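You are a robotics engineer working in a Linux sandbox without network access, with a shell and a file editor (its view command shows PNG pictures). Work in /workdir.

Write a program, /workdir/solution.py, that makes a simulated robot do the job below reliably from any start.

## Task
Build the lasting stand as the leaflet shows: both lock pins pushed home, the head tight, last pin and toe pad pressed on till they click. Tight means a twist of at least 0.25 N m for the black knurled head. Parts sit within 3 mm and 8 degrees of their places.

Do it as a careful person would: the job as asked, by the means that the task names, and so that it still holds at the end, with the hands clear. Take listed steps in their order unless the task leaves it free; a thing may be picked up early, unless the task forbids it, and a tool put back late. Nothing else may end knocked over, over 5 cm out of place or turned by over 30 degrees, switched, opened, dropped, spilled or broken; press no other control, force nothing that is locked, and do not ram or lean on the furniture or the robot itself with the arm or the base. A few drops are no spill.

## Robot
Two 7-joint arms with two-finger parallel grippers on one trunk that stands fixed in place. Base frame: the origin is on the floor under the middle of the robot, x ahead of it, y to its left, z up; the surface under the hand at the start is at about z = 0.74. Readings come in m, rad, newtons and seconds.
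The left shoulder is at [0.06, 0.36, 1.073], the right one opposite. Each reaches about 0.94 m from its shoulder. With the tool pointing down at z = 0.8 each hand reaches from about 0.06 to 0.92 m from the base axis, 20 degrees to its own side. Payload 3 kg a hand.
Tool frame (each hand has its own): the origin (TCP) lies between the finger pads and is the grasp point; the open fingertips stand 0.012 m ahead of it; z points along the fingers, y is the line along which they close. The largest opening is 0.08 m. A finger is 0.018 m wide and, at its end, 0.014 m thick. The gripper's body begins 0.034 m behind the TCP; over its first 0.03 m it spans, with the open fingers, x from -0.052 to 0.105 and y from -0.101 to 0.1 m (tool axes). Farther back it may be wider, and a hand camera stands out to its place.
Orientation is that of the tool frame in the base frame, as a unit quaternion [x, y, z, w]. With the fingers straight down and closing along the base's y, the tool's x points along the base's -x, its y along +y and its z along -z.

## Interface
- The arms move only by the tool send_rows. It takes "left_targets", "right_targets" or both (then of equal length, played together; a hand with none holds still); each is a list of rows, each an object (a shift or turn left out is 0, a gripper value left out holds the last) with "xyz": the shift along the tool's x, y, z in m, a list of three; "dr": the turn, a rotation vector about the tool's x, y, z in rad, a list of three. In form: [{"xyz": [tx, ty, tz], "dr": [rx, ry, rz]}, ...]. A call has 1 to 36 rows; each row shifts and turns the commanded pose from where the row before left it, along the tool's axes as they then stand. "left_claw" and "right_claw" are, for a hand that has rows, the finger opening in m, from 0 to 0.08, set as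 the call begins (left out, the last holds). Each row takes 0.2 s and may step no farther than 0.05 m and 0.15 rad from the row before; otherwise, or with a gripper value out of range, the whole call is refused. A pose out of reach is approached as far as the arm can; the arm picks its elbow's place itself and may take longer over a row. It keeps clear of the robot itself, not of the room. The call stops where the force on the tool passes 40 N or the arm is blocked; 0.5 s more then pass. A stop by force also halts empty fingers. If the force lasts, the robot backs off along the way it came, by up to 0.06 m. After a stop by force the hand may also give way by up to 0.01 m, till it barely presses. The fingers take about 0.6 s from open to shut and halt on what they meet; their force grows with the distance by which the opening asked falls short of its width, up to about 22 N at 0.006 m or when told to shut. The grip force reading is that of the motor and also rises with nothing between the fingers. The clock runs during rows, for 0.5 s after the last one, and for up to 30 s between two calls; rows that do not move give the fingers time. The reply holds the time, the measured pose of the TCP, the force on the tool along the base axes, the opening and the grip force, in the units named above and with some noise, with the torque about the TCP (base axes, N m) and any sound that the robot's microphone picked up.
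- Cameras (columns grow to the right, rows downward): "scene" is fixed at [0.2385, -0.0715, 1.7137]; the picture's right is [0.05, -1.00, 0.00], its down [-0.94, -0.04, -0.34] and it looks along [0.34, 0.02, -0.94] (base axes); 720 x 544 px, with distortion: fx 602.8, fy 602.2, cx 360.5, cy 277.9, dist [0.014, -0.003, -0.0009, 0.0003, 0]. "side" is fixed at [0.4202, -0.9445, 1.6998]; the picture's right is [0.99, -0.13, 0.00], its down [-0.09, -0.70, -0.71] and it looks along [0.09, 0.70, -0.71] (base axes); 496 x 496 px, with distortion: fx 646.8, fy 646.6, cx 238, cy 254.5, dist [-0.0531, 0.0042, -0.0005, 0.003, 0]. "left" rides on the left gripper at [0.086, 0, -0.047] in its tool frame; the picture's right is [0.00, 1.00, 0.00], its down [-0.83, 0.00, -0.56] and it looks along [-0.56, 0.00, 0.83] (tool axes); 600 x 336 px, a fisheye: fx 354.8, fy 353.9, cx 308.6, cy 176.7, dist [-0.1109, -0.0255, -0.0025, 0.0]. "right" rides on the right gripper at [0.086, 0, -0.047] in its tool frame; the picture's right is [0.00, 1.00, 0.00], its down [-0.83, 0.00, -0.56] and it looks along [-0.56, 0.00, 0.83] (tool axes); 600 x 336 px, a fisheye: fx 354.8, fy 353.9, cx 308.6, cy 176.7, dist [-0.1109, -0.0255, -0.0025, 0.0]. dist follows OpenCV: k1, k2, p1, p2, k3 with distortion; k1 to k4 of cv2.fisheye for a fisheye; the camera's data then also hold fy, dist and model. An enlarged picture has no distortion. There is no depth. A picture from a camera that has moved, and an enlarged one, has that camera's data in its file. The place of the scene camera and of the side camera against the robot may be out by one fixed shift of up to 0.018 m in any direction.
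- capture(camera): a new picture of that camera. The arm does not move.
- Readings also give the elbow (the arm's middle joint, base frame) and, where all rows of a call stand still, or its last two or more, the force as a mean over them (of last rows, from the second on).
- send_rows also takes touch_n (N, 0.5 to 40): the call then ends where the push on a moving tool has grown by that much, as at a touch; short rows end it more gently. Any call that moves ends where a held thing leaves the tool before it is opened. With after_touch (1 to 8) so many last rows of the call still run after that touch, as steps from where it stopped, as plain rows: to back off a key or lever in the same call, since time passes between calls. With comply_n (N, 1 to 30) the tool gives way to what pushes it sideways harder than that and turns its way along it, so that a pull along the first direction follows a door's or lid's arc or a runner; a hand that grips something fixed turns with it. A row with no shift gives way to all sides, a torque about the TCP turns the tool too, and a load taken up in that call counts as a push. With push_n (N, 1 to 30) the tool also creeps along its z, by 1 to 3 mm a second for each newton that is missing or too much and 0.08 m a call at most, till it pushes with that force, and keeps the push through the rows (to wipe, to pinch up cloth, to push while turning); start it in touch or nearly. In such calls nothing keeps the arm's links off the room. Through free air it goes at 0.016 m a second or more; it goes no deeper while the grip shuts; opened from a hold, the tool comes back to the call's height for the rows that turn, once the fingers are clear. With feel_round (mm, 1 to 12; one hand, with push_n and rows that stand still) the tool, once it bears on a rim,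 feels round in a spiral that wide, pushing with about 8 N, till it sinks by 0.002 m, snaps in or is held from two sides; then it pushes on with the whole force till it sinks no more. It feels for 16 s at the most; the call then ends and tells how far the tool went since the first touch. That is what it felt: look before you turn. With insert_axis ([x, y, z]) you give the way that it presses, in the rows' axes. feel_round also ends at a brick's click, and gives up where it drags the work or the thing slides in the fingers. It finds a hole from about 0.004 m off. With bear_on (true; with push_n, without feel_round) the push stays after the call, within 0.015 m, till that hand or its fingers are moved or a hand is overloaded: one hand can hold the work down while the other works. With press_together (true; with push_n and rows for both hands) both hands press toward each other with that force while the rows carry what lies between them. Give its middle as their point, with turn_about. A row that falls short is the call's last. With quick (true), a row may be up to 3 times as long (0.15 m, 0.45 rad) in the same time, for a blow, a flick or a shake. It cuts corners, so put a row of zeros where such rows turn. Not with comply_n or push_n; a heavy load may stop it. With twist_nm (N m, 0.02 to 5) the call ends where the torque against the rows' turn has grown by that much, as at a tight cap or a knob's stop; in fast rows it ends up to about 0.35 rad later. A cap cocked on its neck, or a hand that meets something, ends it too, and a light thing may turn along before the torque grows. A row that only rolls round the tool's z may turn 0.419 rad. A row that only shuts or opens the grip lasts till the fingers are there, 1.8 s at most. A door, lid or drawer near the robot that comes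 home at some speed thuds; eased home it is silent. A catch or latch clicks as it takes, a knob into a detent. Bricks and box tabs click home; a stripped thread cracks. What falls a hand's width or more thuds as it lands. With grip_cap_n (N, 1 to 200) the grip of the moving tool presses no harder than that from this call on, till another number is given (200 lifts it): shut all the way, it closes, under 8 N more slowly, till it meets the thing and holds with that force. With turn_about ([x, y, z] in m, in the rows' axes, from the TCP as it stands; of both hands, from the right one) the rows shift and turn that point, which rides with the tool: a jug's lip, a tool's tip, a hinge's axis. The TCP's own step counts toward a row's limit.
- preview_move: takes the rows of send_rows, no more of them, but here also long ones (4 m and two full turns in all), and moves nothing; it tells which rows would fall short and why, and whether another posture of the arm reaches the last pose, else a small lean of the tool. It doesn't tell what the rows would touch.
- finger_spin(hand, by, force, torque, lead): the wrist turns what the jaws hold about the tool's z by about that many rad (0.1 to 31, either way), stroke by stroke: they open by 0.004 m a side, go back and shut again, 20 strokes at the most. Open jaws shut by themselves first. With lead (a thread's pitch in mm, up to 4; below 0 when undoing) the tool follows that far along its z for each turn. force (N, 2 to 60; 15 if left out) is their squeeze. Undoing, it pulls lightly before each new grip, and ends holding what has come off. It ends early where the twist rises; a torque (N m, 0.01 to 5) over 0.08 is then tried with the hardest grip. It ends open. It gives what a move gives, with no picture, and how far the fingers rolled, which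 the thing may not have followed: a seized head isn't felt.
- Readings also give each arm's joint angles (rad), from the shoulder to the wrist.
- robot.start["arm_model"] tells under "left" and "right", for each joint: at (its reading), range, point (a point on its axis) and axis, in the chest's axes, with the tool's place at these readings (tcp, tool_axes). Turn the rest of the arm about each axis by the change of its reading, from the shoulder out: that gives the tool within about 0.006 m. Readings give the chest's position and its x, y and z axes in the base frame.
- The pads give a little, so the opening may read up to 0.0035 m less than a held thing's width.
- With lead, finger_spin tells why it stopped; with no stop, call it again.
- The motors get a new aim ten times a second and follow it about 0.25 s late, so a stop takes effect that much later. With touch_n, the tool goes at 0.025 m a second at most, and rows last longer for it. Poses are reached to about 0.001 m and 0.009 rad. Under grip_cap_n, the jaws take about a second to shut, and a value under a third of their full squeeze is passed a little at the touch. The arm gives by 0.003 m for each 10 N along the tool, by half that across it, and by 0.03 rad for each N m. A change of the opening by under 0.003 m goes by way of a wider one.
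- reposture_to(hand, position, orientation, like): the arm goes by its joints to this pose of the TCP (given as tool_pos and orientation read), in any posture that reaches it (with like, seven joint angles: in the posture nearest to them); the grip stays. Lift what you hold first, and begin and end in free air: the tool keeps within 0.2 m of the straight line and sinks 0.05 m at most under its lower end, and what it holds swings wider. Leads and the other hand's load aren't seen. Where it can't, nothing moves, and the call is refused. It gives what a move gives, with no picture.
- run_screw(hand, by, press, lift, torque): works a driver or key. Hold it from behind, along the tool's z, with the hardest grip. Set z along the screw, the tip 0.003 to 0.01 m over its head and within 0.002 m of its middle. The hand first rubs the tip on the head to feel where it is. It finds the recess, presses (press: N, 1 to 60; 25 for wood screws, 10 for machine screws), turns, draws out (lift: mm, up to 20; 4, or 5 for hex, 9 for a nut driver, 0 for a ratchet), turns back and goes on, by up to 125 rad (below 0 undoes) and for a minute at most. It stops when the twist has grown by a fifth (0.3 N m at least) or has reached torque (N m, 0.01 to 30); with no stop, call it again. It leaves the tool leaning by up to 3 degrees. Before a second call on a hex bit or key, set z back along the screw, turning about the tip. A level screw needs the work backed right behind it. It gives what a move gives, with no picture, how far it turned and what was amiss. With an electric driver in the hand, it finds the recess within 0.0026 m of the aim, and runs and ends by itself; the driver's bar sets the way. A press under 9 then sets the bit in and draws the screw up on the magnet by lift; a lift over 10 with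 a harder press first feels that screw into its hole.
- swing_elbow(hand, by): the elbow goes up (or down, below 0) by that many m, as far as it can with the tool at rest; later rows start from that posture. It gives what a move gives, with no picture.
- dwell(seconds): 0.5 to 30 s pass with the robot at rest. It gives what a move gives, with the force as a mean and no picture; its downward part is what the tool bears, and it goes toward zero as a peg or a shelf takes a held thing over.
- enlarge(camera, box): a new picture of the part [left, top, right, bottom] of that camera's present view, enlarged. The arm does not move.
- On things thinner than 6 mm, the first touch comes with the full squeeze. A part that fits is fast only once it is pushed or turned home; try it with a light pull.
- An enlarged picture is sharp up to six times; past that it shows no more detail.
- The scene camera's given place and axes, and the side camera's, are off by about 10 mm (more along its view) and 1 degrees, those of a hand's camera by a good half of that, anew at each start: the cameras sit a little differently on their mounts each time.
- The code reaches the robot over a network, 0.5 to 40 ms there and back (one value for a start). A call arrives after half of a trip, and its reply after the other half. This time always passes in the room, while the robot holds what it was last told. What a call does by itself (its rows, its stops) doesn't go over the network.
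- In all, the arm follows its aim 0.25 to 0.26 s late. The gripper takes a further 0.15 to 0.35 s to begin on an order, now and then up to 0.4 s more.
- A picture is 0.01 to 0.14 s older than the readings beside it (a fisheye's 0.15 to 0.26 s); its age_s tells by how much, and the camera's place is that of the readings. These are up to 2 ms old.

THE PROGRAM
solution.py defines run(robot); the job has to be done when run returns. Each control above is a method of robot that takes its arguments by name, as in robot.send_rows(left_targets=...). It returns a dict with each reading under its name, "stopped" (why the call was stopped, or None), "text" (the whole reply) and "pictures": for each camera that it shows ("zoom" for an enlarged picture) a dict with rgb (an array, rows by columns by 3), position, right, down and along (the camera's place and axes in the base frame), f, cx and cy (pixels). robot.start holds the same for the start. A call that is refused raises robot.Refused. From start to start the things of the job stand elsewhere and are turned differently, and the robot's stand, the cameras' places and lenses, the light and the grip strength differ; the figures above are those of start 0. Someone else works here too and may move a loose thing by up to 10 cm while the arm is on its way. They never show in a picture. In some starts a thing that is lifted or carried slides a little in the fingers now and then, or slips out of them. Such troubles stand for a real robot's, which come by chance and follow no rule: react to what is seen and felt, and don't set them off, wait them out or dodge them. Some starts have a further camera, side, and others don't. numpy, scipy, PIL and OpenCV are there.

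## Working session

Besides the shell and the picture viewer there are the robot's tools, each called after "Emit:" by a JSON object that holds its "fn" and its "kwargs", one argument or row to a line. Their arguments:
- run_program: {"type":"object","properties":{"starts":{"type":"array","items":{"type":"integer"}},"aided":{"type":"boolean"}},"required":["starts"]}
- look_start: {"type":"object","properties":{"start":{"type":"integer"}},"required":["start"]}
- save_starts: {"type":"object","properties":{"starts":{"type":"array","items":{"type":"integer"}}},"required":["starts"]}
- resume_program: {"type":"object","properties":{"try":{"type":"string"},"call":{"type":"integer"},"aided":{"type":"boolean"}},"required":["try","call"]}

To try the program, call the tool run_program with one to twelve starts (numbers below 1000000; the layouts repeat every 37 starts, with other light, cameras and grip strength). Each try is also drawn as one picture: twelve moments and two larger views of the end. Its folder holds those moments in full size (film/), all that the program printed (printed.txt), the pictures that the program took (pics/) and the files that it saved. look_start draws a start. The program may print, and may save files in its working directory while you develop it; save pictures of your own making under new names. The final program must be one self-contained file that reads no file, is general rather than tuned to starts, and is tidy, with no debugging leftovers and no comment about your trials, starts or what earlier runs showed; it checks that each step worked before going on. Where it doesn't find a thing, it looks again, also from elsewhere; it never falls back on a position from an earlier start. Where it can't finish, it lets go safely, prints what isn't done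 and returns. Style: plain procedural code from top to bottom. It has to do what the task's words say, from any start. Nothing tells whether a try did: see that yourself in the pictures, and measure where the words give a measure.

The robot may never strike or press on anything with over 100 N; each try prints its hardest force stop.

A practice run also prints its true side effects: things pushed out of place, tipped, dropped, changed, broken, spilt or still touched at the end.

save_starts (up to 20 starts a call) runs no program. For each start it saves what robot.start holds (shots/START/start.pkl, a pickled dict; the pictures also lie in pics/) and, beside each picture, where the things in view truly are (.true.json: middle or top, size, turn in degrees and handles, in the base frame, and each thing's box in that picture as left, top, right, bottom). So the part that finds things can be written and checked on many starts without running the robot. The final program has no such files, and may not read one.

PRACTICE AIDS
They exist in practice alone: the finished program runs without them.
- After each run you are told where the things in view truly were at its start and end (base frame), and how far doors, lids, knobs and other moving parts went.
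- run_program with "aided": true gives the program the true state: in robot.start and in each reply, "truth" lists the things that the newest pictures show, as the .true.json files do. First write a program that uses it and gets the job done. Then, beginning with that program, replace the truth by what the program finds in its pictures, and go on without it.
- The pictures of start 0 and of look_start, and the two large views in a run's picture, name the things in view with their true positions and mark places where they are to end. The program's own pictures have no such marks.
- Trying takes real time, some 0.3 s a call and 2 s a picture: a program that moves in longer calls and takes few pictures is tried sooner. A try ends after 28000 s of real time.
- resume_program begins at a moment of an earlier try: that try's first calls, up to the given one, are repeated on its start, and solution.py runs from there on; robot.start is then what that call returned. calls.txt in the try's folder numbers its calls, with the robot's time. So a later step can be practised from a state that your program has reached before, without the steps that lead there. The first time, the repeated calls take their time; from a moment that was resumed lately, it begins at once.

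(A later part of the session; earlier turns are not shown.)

View /tmp/m.png

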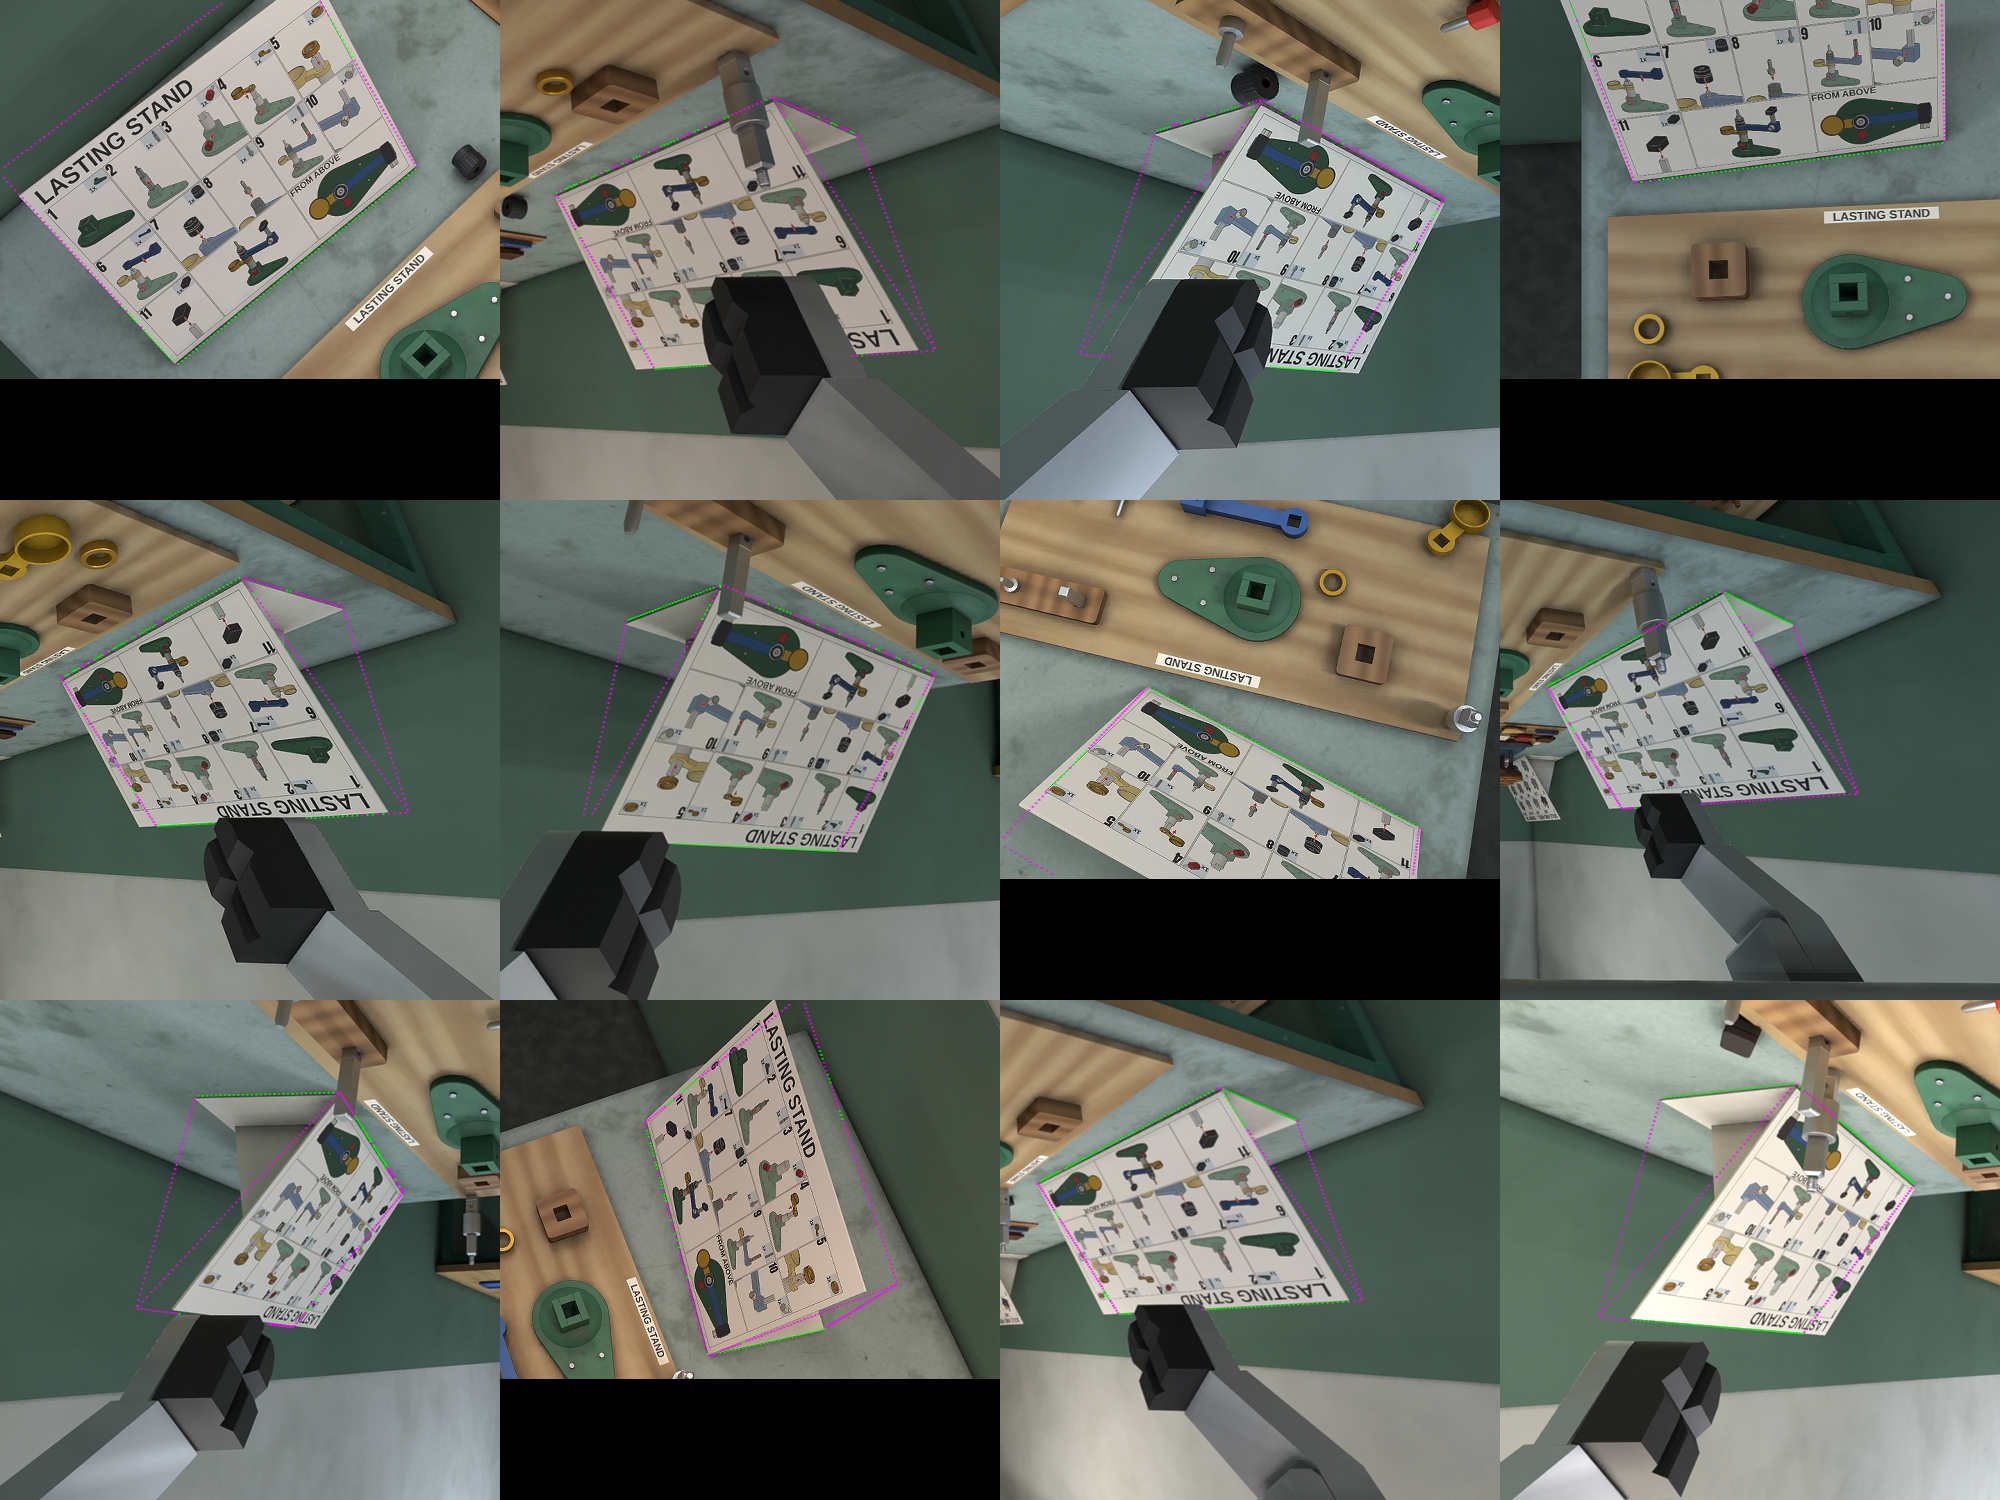

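```bash
cd /workdir; ls; ls dev dev/src; wc -l dev/src/*; cat dev/src/a_shapes.py
```

```text
dev
pics
runs
shots
solution.py
start0
dev:
E0.pkl
ba.py
ba2.py
base0.py
cal0.pkl
cal1.pkl
capture.py
e0.py
f1.py
f2.py
f3.py
g
geo0.pkl
hand0.pkl
held0.pkl
last.sh
mont.py
off.py
shapefit.py
src
t1.py
t2.py
t3.py
truth.py

dev/src:
a_shapes.py
b_arms.py
c_seeing.py
  217 dev/src/a_shapes.py
  153 dev/src/b_arms.py
  195 dev/src/c_seeing.py
  565 total
"""Builds the lasting stand as its leaflet shows.

Every thing is described by convex solids. Their edges, fitted to the pictures, tell where it is, and
the same solids keep the hands clear of it. One hand works while the other watches from the side.
Lengths are in millimetres, and poses are 4 x 4 matrices in the base frame.
"""
from types import SimpleNamespace as Record

import cv2
import numpy as np
from numpy.linalg import inv, norm
from scipy.spatial import ConvexHull, cKDTree
from scipy.spatial.transform import Rotation, Slerp

X, Y, Z = np.eye(3)
HANDS = ("left", "right")
TABLE = 740.0
BOARD = TABLE + 14


# ---------------------------------------------------------------- poses

def unit(v):
    return v / np.maximum(norm(v, axis=-1, keepdims=True), 1e-12)


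def pose(place=(0, 0, 0), turn=np.eye(3)):
    place, turn = np.asarray(place, float), np.asarray(turn, float)
    result = np.zeros(np.broadcast_shapes(place.shape[:-1], turn.shape[:-2]) + (4, 4))
    result[..., :3, :3], result[..., :3, 3], result[..., 3, 3] = turn, place, 1
    return result


def turned(rotation_vector):
    return pose(turn=Rotation.from_rotvec(rotation_vector).as_matrix())


def about(axis, degrees):
    return turned(np.multiply.outer(np.radians(degrees), axis))


def all_round(count):
    return about(Z, np.arange(count) * 360 / count)


def swing(a, b):
    """The shortest turn that takes direction a to direction b."""
    axis = np.cross(a, b) + 1e-9 * Y
    return turned(unit(axis) * np.arctan2(norm(axis, axis=-1), np.sum(a * b, axis=-1))[..., None])


def moved(by, points):
    if np.ndim(points) == 1:
        return by[..., :3, :3] @ points + by[..., :3, 3]
    return points @ np.swapaxes(by[..., :3, :3], -1, -2) + by[..., None, :3, 3]


def twist_of(change):
    return np.r_[change[:3, 3], Rotation.from_matrix(change[:3, :3]).as_rotvec()]


def angle_between(a, b):
    return np.degrees(np.arccos(np.clip(np.sum(a * b, axis=-1), -1, 1)))


def turn_between(a, b):
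    return np.degrees(np.arccos(np.clip((np.sum(a[..., :3, :3] * b[..., :3, :3], axis=(-1, -2)) - 1) / 2, -1, 1)))


def lattice(reach, step):
    """Points round the origin, out to reach along each axis."""
    axes = [np.arange(-(r // step), r // step + 1) * float(step) for r in reach]
    return np.stack(np.meshgrid(*axes, indexing="ij"), -1).reshape(-1, 3)


DOWN = about(Y, 180)


# ---------------------------------------------------------------- shapes

def circle(radius, z, at=(0, 0), sides=36):
    angles = (np.arange(sides) + 0.5) * 2 * np.pi / sides
    return np.c_[at[0] + radius * np.cos(angles), at[1] + radius * np.sin(angles), np.full(sides, z)]


def oblong(width, length, z, at=(0, 0), corner=0):
    points = []
    for quarter, (sx, sy) in enumerate([(1, 1), (-1, 1), (-1, -1), (1, -1)]):
        for angle in (quarter + np.linspace(0, 1, 7 if corner else 1)) * np.pi / 2:
            points.append([at[0] + sx * (width / 2 - corner) + corner * np.cos(angle),
                           at[1] + sy * (length / 2 - corner) + corner * np.sin(angle), z])
    return np.array(points)


def square(width, z, at=(0, 0)):
    return oblong(width, width, z, at)


def lathed(*profile, at=(0, 0), sides=36):
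    return np.vstack([circle(radius, z, at, sides) for radius, z in profile])


def squared(*profile):
    return np.vstack([square(width, z) for width, z in profile])


def slab(width, length, low, high, at=(0, 0), corner=0):
    return np.vstack([oblong(width, length, z, at, corner) for z in (low, high)])


def cross_hole(radius, x, y, z):
    return circle(radius, x, (y, z))[:, [2, 0, 1]], np.sign(x) * X


def outside(points, planes):
    """How far points lie outside a convex solid (below 0: inside)."""
    return (points @ planes[:, :3].T + planes[:, 3]).max(-1)


def edge_samples(hulls, rims, step):
    """Rows of point, direction, the two faces' normals, sharpness, length and number of the solid."""
    edges = [(a, b, normal, normal, True, -1) for rim, normal in rims for a, b in zip(rim, np.roll(rim, 1, 0))]
    for number, hull in enumerate(hulls):
        normals = hull.equations[:, :3]
        for i, (face, neighbours) in enumerate(zip(hull.points[hull.simplices], hull.neighbors)):
            edges += [(face[k - 1], face[k - 2], normals[i], normals[j], normals[i] @ normals[j] < 0.85, number)
                      for k, j in enumerate(neighbours) if j > i and normals[i] @ normals[j] < 0.9999]
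    rows = []
    for a, b, first, second, sharp, number in edges:
        length = norm(b - a)
        count = int(np.ceil(length / step))
        rest = np.r_[(b - a) / length, first, second, sharp, length / count, number]
        rows.append(np.c_[a + np.outer((np.arange(count) + 0.5) / count, b - a), np.tile(rest, (count, 1))])
    return np.vstack(rows)


def skin_samples(hulls, step):
    """Rows of point, normal and number of the solid, spread over the faces."""
    rows = []
    for number, hull in enumerate(hulls):
        for face, plane in zip(hull.points[hull.simplices], hull.equations):
            count = int(np.ceil(norm(face - np.roll(face, 1, 0), axis=1).max() / step))
            i, j = np.triu_indices(count + 1)
            rows.append(np.c_[np.c_[i, j - i, count - j] @ face / count, np.tile([*plane[:3], number], (len(i), 1))])
    rows = np.vstack(rows)
    middles = np.array([hull.points.mean(0) for hull in hulls])
    rows = rows[np.argsort(-norm(rows[:, :3] - middles[rows[:, -1].astype(int)], axis=1), kind="stable")]
    return rows[np.unique(np.c_[np.round(rows[:, :3] / step), rows[:, -1]], axis=0, return_index=True)[1]]


def make_shape(solids, rims=(), edge_step=1.5, skin_step=4.0):
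    """A shape from convex solids (each a cloud of points) and the rims of its holes."""
    hulls = [ConvexHull(solid) for solid in solids]
    planes = [np.unique(hull.equations.round(5), axis=0) for hull in hulls]
    edges, skin = edge_samples(hulls, rims, edge_step), skin_samples(hulls, skin_step)
    for number, faces in enumerate(planes):
        edges = edges[np.isin(edges[:, -1], (number, -1)) | (outside(edges[:, :3], faces) > 0.01)]
        skin = skin[(skin[:, -1] == number) | (outside(skin[:, :3], faces) > 0.01)]
    corners = np.vstack(solids)
    middle = (corners.min(0) + corners.max(0)) / 2
    return Record(points=edges[:, :3], along=edges[:, 3:6], faces=(edges[:, 6:9], edges[:, 9:12]),
                  sharp=edges[:, 12] > 0, length=edges[:, 13], rim=edges[:, -1] < 0, skin=skin[:, :3],
                  normals=skin[:, 3:6], solids=solids, planes=planes, middle=middle,
                  radius=norm(corners - middle, axis=1).max())


def lock_pin_shape(radius, length):
    knob = lathed((10.9, 0), (11.9, 1), (11.9, 22.5), (10.4, 24), sides=8)
    return make_shape([knob, lathed((radius, 1), (radius, 2.6 - length), (radius - 1.6, -length))])


def kit_shapes():
    """The things on the table. Each part goes into its place along its own -z."""
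    plate = np.vstack([lathed((62, 0), (62, 11.5)), lathed((30, 0), (30, 11.5), at=(0, -120))])
    sheet = np.array([[x, y, z] for x, z in ((-96, 0), (96, 265), (96, 0)) for y in (-210, 210)], float)
    return {
        "board": make_shape(
            [slab(300, 720, -14, 0, (-20, -45)), slab(50, 170, -1, 20, (65, -300), 5.5),
             slab(70, 70, -1, 25, (40, 160), 8)], [(square(24, 25, (40, 160)), Z)], 5, 20),
        "leaflet": make_shape([sheet], [], 6, 25),
        "foot": make_shape(
            [squared((46, 22), (46, 62)), plate],
            [(square(22.8, 62), Z), cross_hole(4.5, -23, 0, 46), (circle(50.4, 12), Z)], 2, 8),
        "column": make_shape(
            [squared((19, 0), (22, 1.5), (22, 41)), lathed((17, 40), (17, 80)),
             squared((18, 79), (18, 119), (12, 122)), lathed((5, 121), (5, 136), (4, 138))],
            [cross_hole(4.5, -11, 0, 24), cross_hole(4.5, 11, 0, 24)]),
        "red pin": lock_pin_shape(4, 33),
        "holder": make_shape(
            [lathed((20, 0), (20, 10)), slab(24, 40, 0, 10, (0, 30)), lathed((28, 0), (28, 22), at=(0, 66))],
            [(square(18.8, 10), Z), (circle(25, 22, (0, 66)), Z), (square(18.8, 0), -Z)]),
        "ring": make_shape([lathed((19.3, 0), (20, 0.7), (20, 11.3), (19.3, 12))],
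                           [(circle(13.6, 12), Z), (circle(13.6, 0), -Z)]),
        "arm": make_shape(
            [lathed((21, 0), (21, 22)), slab(22, 140, 0, 22, (0, -75)), slab(34, 34, 0, 42, (0, -150))],
            [(square(18.7, 22), Z), (square(18.7, 0), -Z), (square(14.8, 42, (0, -150)), Z),
             cross_hole(3.5, -17, -150, 28)]),
        "head": make_shape([lathed((18.8, 0), (18.8, 18)), lathed((18, 17), (18, 31), (17, 32))],
                           [(circle(4.8, 32), Z), (circle(5.5, 0), -Z)]),
        "last pin": make_shape([lathed((3, 0), (4, 1), (4, 10)), lathed((10, 9), (10, 21)),
                                lathed((5, 20), (5, 48), (3, 54))], skin_step=3),
        "post": make_shape([squared((11, 0), (14, 1.2), (14, 93.8), (11, 95))],
                           [cross_hole(3.5, -7, 0, 22), cross_hole(3.5, 7, 0, 22)]),
        "white pin": lock_pin_shape(3, 23),
        "pad": make_shape([np.vstack([slab(30, 56, 0, 17, corner=6), oblong(28, 54, 18, corner=5)])],
                          [(square(14.6, 0), -Z)]),
    }


def gripper_shapes():
    """The gripper's body in the tool frame, and the finger on its +y side with the pad at y = 0."""
    palm = np.vstack([oblong(40, 204, -34), slab(56, 204, -105, -60)])
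    stalk = np.vstack([oblong(16, 16, -100, (28, 0)), oblong(16, 16, -84, (28, 0)), slab(16, 16, -82, -64, (85, 0))])
    body = [palm, slab(24, 32, -80, -44, (-40, 0)), stalk, slab(35, 34, -80, -48, (93, 0)),
            lathed((45, -105), (45, -293), sides=12), slab(50, 180, -150, -108)]
    finger = [slab(18, 14, -4, 12, (0, 7)), np.vstack([oblong(18, 10, -4, (0, 9)), slab(21, 16, -34, -24, (0, 18))])]
    return make_shape(body, [], 20, 14), make_shape(finger, [], 5, 4)
```

```bash
cd /workdir; cat dev/src/b_arms.py; cat dev/src/c_seeing.py
```

```text
# ---------------------------------------------------------------- readings and arm geometry

def command(job, control, **arguments):
    reply = getattr(job.robot, control)(**arguments)
    job.reading.update(reply)
    job.overviews.clear()
    return reply


def tool_pose(job, hand):
    return pose(1000 * np.array(job.reading[hand + "_tool_pos"]),
                Rotation.from_quat(job.reading[hand + "_orientation"]).as_matrix())


def opening(job, hand):
    return 1000 * job.reading[hand + "_opening"]


def joints_now(job, hand):
    return np.array([job.reading[hand + "_joint angles"]], float)


def read_arm(start, hand):
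    model = start["arm_model"][hand]
    chest = pose(1000 * np.array(start["chest position"]), np.transpose(start["chest axes"]))
    return Record(at=np.array(model["at"]), limits=np.array(model["range"]),
                  points=moved(chest, 1000 * np.array(model["point"])),
                  axes=unit(np.array(model["axis"]) @ chest[:3, :3].T),
                  tool=chest @ pose(1000 * np.array(model["tcp"]), np.transpose(model["tool_axes"])))


def forward(arm, joints):
    """For rows of joint angles: the tool's poses, a point of each joint's axis, and the axes."""
    turn, shift = np.tile(np.eye(3), (len(joints), 1, 1)), 0
    points, axes = [], []
    for point, axis, angle in zip(arm.points, arm.axes, (joints - arm.at).T[:, :, None, None]):
        points.append(turn @ point + shift)
        axes.append(turn @ axis)
        cross = np.cross(np.eye(3), axis)
        turn = turn @ (np.eye(3) + np.sin(angle) * cross + (1 - np.cos(angle)) * (cross @ cross))
        shift = points[-1] - turn @ point
    return pose(shift, turn) @ arm.tool, np.stack(points, 1), np.stack(axes, 1)


def bearing(arm, tools):
    return np.arctan2(tools[..., 1, 3] - arm.points[0, 1], tools[..., 0, 3] - arm.points[0, 0])


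def solve_arm(arm, goals):
    """Elbow-up joint angles for tool poses, and how strained each posture is (inf: out of reach)."""
    joints = np.tile([0, 0.3, 0, 1.9, 0, 1.0, 0], (len(goals), 1))
    joints[:, 0] = bearing(arm, goals) * arm.axes[0, 2]
    freedom = np.array([1, 1, 0.3, 1, 1, 1])
    for _ in range(12):
        tools, points, axes = forward(arm, joints)
        pointing = tools[:, :3, 2]
        error = np.c_[(goals - tools)[:, :3, 3] / 300, goals[:, :3, 2] - pointing]
        slopes = np.concatenate([np.cross(axes, tools[:, None, :3, 3] - points) / 300,
                                 np.cross(axes, pointing[:, None])], 2)[:, :6] * freedom[:, None]
        step = np.linalg.solve(slopes @ slopes.transpose(0, 2, 1) + 1e-3 * np.eye(6), slopes @ error[..., None])
        step = step[..., 0] * freedom
        joints[:, :6] += step / np.maximum(1, np.abs(step).max(1, keepdims=True) / 0.5)
    tools, _, axes = forward(arm, joints)
    roll = np.arctan2(np.sum(np.cross(tools[:, :3, 0], goals[:, :3, 0]) * axes[:, 6], 1),
                      np.sum(tools[:, :3, 0] * goals[:, :3, 0], 1))
    joints[:, 6] = (roll - arm.limits[6].mean() + np.pi) % (2 * np.pi) - np.pi + arm.limits[6].mean()
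    room = np.minimum(joints - arm.limits[:, 0], arm.limits[:, 1] - joints).min(1)
    elbow, forearm_roll, wrist = joints[:, 3], np.abs(joints[:, 4]), joints[:, 5]
    strain = (4 * np.maximum(0.5 - room, 0) + 4 * np.maximum(1.1 - elbow, 0)
              + 3 * np.maximum(0.3 - wrist, 0) + np.maximum(forearm_roll - 1, 0))
    reached = norm((goals - tools)[:, :3, 3], axis=1) + 100 * norm((goals - tools)[:, :3, 2], axis=1) < 2
    return joints, np.where(reached & (room > 0.12) & (elbow > 0.64), strain, np.inf)


def arm_balls(arm, joints):
    """Centres of balls, 75 mm in radius, that cover an arm from the shoulder to the flange."""
    tools, points, _ = forward(arm, joints)
    chain = [points[:, 0], points[:, 3], points[:, 4], moved(tools, -230 * Z), moved(tools, -150 * Z)]
    links = [np.linspace(a, b, count, axis=1) for a, b, count in zip(chain, chain[1:], (4, 6, 1, 2))]
    return np.concatenate(links, 1)


# ---------------------------------------------------------------- moving

def send(job, hand, poses, rests=0, claw=None, **options):
    """One call that takes the tool from the first of these poses through the others."""
    steps = [twist_of(inv(a) @ b) for a, b in zip(poses, poses[1:])]
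    rows = [{"xyz": (step[:3] / 1000).tolist(), "dr": step[3:].tolist()} for step in steps]
    if claw is not None:
        options[hand + "_claw"] = float(np.clip(claw, 0, 80)) / 1000
    return command(job, "send_rows", **{hand + "_targets": rows + [{}] * rests}, **options)


def paced(path, pace):
    """Runs of poses along a path, at most pace apart; each run is one call that eases in and out."""
    path = np.array(path)
    spans = np.maximum(norm(np.diff(path[:, :3, 3], axis=0), axis=1) / pace,
                       turn_between(path[:-1], path[1:]) / min(8, pace))
    marks = np.r_[0, np.cumsum(spans + 1e-6)]
    turns = Slerp(marks, Rotation.from_matrix(path[:, :3, :3]))
    ends = np.linspace(0, marks[-1], int(marks[-1] // 31) + 2)
    for begin, end in zip(ends, ends[1:]):
        count = int(np.ceil(end - begin + min(2, 2 * (end - begin))))
        speeds = np.minimum(np.minimum(np.arange(count) + 1, count - np.arange(count)), 3)
        stops = np.minimum(begin + (end - begin) * np.r_[0, np.cumsum(speeds)] / speeds.sum(), marks[-1])
        yield pose(np.transpose([np.interp(stops, marks, path[:, k, 3]) for k in range(3)]), turns(stops).as_matrix())


def glide(job, hand, path, pace=25, **options):
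    """Moves from where the tool is along a path, as far as nothing stops it."""
    for poses in paced([tool_pose(job, hand), *path], pace):
        reply = send(job, hand, poses, **options)
        options.pop("claw", None)
        if reply["stopped"]:
            break
    return reply


def set_claw(job, hand, width):
    return send(job, hand, [], rests=1, claw=width)


def sweep(job, hand, goal):
    """Poses on the straight way to a goal, rolling the way round that the wrist's range allows."""
    arm, ends = job.arms[hand], np.array([tool_pose(job, hand), goal])
    upright = inv(swing(-Z, ends[:, :3, 2])) @ ends @ DOWN
    first, last = np.arctan2(upright[:, 1, 0], upright[:, 0, 0])
    wrist_turn = solve_arm(arm, ends[1:])[0][0, 6] - joints_now(job, hand)[0, 6]
    expected = np.diff(bearing(arm, ends))[0] - wrist_turn * (arm.axes[6] @ arm.tool[:3, 2])
    last += 2 * np.pi * np.round((first + expected - last) / (2 * np.pi))
    between = np.linspace(*ends, 50)
    return (pose(between[:, :3, 3]) @ swing(-Z, unit(between[:, :3, 2]))
            @ about(Z, np.degrees(np.linspace(first, last, 50))) @ DOWN)


def watch_pose(job, hand):
    """Where a hand waits: beside the board, with its camera on the stand."""
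    stand = job.things["board"].pose[:3, 3]
    place = np.array([440, stand[1] + 500 * np.sign(job.arms[hand].points[0, 1]), BOARD + 300])
    heading = np.degrees(np.arctan2(*(stand - place)[1::-1]))
    return pose(place) @ about(Z, heading) @ about(Y, -32) @ DOWN


def calibration_poses(job, hand):
    """Poses well above the parts from which a hand's camera sees the foot from three sides."""
    socket, shoulder = job.things["foot"].pose[:3, 3], job.arms[hand].points[0]
    heading = np.degrees(bearing(job.arms[hand], pose(socket)))
    for side in np.array([-80, 0, 80]) * np.sign(shoulder[1]):
        tool = pose(socket) @ about(Z, heading + side) @ pose((-70, 0, 215)) @ DOWN
        out = (tool[:3, 3] - shoulder) * (1, 1, 0)
        yield pose(-unit(out) * max(norm(out) - 750, 0)) @ tool


# ---------------------------------------------------------------- pictures

HAND_CAMERA = pose((85.8, 0, -47.4), np.transpose([[0, 1, 0], [-0.8268, 0, -0.5625], [-0.5625, 0, 0.8268]]))
EDGE_DIRECTIONS = 8


def camera_pose(picture):
    axes = np.c_[picture["right"], picture["down"], picture["along"]]
    return pose(1000 * np.array(picture["position"]), Rotation.from_matrix(axes).as_matrix())


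def eye_of(view):
    return view.carrier @ view.mount.pose @ view.pose


def to_pixels(view, points):
    """Pixels of points that are given in the camera's frame."""
    return points[..., :2] / np.maximum(points[..., 2:], 1) * view.f + view.centre


def picture_box(lens, eye, point, radius):
    """The box in a camera's whole picture round a ball, or None if it is out of sight."""
    points = moved(inv(eye), point + radius * unit(lattice((1, 1, 1), 1)))
    angle = np.minimum(np.arctan2(norm(points[:, :2], axis=1), points[:, 2]), 1.2)
    if lens.get("model") == "fisheye":
        spread = angle * (1 + lens["dist"][0] * angle ** 2 + lens["dist"][1] * angle ** 4)
    else:
        spread = np.tan(angle)
    pixels = unit(points[:, :2]) * spread[:, None] * lens["f"] + (lens["cx"], lens["cy"])
    pixels = np.clip(pixels, 0, lens["rgb"].shape[1::-1]).astype(int)
    return [*pixels.min(0).tolist(), *pixels.max(0).tolist()] if np.ptp(pixels, axis=0).min() >= 20 else None


def find_edges(rgb):
    """Edge points of a picture to a fraction of a pixel, and their normals."""
    image = cv2.GaussianBlur(np.log(rgb.astype(np.float32) + 25), (0, 0), 1)
    across, down = cv2.Scharr(image, -1, 1, 0, scale=1 / 32), cv2.Scharr(image, -1, 0, 1, scale=1 / 32)
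    products = [cv2.transform(p, np.full((1, 3), 1 / 3)) for p in (across * across, across * down, down * down)]
    strength = np.sqrt(products[0] + products[2])
    aa, ad, dd = (cv2.GaussianBlur(p, (0, 0), 1) for p in products)
    angle = np.arctan2(2 * ad, aa - dd) / 2
    normal = np.dstack([np.cos(angle), np.sin(angle)])
    pixels = np.dstack(np.indices(strength.shape, np.float32)[::-1])
    far_a, near_a, near_b, far_b = (cv2.remap(strength, pixels + k * normal, None, cv2.INTER_LINEAR, borderValue=1)
                                    for k in (-3, -1, 1, 3))
    peak = (strength > near_a) & (strength >= near_b) & (strength - np.minimum(far_a, far_b) > 0.012)
    offset = (near_a - near_b)[peak] / (near_a + near_b - 2 * strength - 1e-9)[peak] / 2
    return pixels[peak] + np.clip(offset, -1, 1)[:, None] * normal[peak], normal[peak]


def edge_keys(pixels, normals, weight):
    """Coordinates in which edge points are near when both their places and their directions are."""
    return np.c_[pixels, weight * (normals[:, 0] ** 2 - normals[:, 1] ** 2), weight * 2 * normals.prod(1)]


def resampled(view, grain):
    """The view with pixels that are at least grain wide at the point looked at, and its edges."""
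    scale = min(1.0, view.grain / grain)
    view = Record(**vars(view))
    view.rgb = cv2.resize(view.rgb, None, fx=scale, fy=scale, interpolation=cv2.INTER_AREA)
    view.f, view.centre, view.grain = view.f * scale, (view.centre + 0.5) * scale - 0.5, view.grain / scale
    view.edges, view.normals = find_edges(view.rgb)
    view.tree = cKDTree(edge_keys(view.edges, view.normals, 6))
    return view


def gripper_pieces(job, hand):
    tool, out = tool_pose(job, hand), pose(Y * opening(job, hand) / 2)
    return [Record(shape=job.body, pose=tool), Record(shape=job.finger, pose=tool @ out),
            Record(shape=job.finger, pose=tool @ about(Z, 180) @ out)]


def look(job, cameras, point, radius):
    """Enlarged views of a ball from those of the cameras that have it in sight."""
    views = []
    balls = np.vstack([arm_balls(job.arms[hand], joints_now(job, hand))[0] for hand in HANDS])
    for camera in cameras:
        carrier = tool_pose(job, camera) if camera in HANDS else pose()
        eye = carrier @ job.mounts[camera].pose
        box = picture_box(job.robot.start["pictures"][camera], eye, point, radius)
        behind_arm = camera not in HANDS and norm(np.cross(balls - point, unit(eye[:3, 3] - point)), axis=1).min() < 60
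        if box is None or behind_arm:
            continue
        picture = job.robot.enlarge(camera=camera, box=box)["pictures"]["zoom"]
        view = Record(camera=camera, carrier=carrier, mount=job.mounts[camera], pose=pose(), rgb=picture["rgb"],
                      f=picture["f"], centre=np.array([picture["cx"], picture["cy"]]) - HALF,
                      grain=max(moved(inv(eye), point)[2], 50) / picture["f"],
                      grippers=[piece for hand in HANDS for piece in gripper_pieces(job, hand)[hand == camera:]])
        views.append(resampled(view, 0.25))
    return [view for view in views if len(view.edges)]


# ---------------------------------------------------------------- fitting shapes to edges

def hidden(points, eye, shape):
    """Which points a shape hides from the eye; all in the shape's frame."""
    result = np.zeros(len(points), bool)
    for planes in shape.planes:
        start, end = points @ planes[:, :3].T + planes[:, 3] + 0.1, planes[:, :3] @ eye + planes[:, 3] + 0.1
        crossing = start / (start - end + 1e-12)
        result |= np.where(start > end, crossing, 0).max(1, initial=0) < np.where(start > end, 1, crossing).min(1, initial=1)
    return result


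def outline(shape, eye):
    """The numbers of the edge points that are drawn as edges for an eye, if nothing hides them."""
    first, second = (np.einsum("ij,ij->i", eye - shape.points, normals) > 0 for normals in shape.faces)
    return np.flatnonzero((first != second) | (first & shape.sharp))


def in_sight(view, points, blockers):
    eye = eye_of(view)
    pixels = to_pixels(view, moved(inv(eye), points))
    seen = np.all((pixels > 3) & (pixels < np.array(view.rgb.shape[1::-1]) - 4), 1)
    rays = unit(points - eye[:3, 3])
    for blocker in view.grippers + blockers:
        toward = moved(blocker.pose, blocker.shape.middle) - eye[:3, 3]
        near = seen & (toward @ toward - (rays @ toward) ** 2 < blocker.shape.radius ** 2)
        if near.any():
            back = inv(blocker.pose)
            seen[near] = ~hidden(moved(back, points[near]), moved(back, eye[:3, 3]), blocker.shape)
    return seen


def known_things(job):
    return [thing for thing in job.things.values() if thing.pose is not None]


def visible_edges(job, view, thing):
    numbers = outline(thing.shape, (inv(thing.pose) @ eye_of(view))[:3, 3])
    return numbers[in_sight(view, moved(thing.pose, thing.shape.points[numbers]), known_things(job))]


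def match_edges(view, thing, numbers):
    """For edge points of a thing: their places, the direction across each, how far along that direction
    the picture's nearest like edge lies, how unlike it is in all, and the length that each stands for."""
    eye = eye_of(view)
    relative = inv(eye) @ thing.pose
    points = moved(relative, thing.shape.points[numbers])
    pixels = to_pixels(view, points)
    across = np.cross(unit(points), thing.shape.along[numbers] @ relative[:3, :3].T)
    normals = unit(across[:, :2])
    distance, nearest = view.tree.query(edge_keys(pixels, normals, 6))
    size = points[:, 2] / view.f * norm(unit(across)[:, :2], axis=1)
    miss = np.sum((view.edges[nearest] - pixels) * normals, 1) * size
    return (moved(eye, points), unit(across) @ eye[:3, :3].T, miss,
            np.maximum(np.abs(miss), (distance - 2) * size), thing.shape.length[numbers] * norm(across, axis=1))


def unknown(owner, shift, degrees, pivot=np.eye(4), prior=None):
    """A pose to be fitted, with how far it may lie from its prior, along and about the pivot's axes."""
    return Record(owner=owner, pivot=pivot, prior=owner.pose if prior is None else prior,
                  spread=np.r_[np.broadcast_to(shift, 3), np.radians(np.broadcast_to(degrees, 3))])


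def wobble(view):
    return unknown(view, *((0.15, 0.06) if view.camera in HANDS else (0.3, 0.02)), prior=pose())


def adjust(job, views, things, unknowns, widths=(2.5, 1.5, 1, 0.7, 0.5, 0.4)):
    """Fits the unknown poses (of things, views and camera mounts) so that the things' edges fall on the
    pictures' edges. Edges count as long as they are within about the width of each round."""
    for round_number, width in enumerate(np.repeat(widths, 2)):
        if round_number % 6 == 0:
            pairs = [(view, thing, visible_edges(job, view, thing)) for view in views for thing in things]
        firmness = np.concatenate([u.spread for u in unknowns]) ** -2
        matrix = np.diag(firmness)
        pull = -firmness * np.concatenate([twist_of(inv(u.prior @ u.pivot) @ u.owner.pose @ u.pivot) for u in unknowns])
        for view, thing, numbers in pairs:
            points, across, miss, unlike, length = match_edges(view, thing, numbers)
            weight = length / (1 + (unlike / max(width, view.grain)) ** 2) ** 2 / (0.3 + view.grain ** 2)
            slopes = np.zeros((len(points), len(pull)))
            chain = (thing, thing.pose, 1), (view, eye_of(view), -1), (view.mount, view.carrier @ view.mount.pose, -1)
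            for k, u in enumerate(unknowns):
                for owner, frame, sign in chain:
                    if owner is u.owner:
                        frame = frame @ u.pivot
                        way = sign * across @ frame[:3, :3]
                        slopes[:, 6 * k:6 * k + 6] = np.c_[way, np.cross(moved(inv(frame), points), way)]
            matrix += slopes.T * weight @ slopes
            pull += slopes.T * weight @ miss
        for u, step in zip(unknowns, np.linalg.solve(matrix, pull).reshape(-1, 6)):
            u.owner.pose = u.owner.pose @ u.pivot @ pose(step[:3]) @ turned(step[3:]) @ inv(u.pivot)


def edge_support(job, views, thing):
    """For each view, the length of the thing's edges that it shows and the length that it should show."""
    rows = []
    for view in views:
        *_, unlike, length = match_edges(view, thing, visible_edges(job, view, thing))
        rows.append((length @ np.exp(-(unlike / max(0.9, 1.5 * view.grain)) ** 2), length.sum()))
    return np.reshape(rows, (-1, 2)).T
HALF=0.0
```

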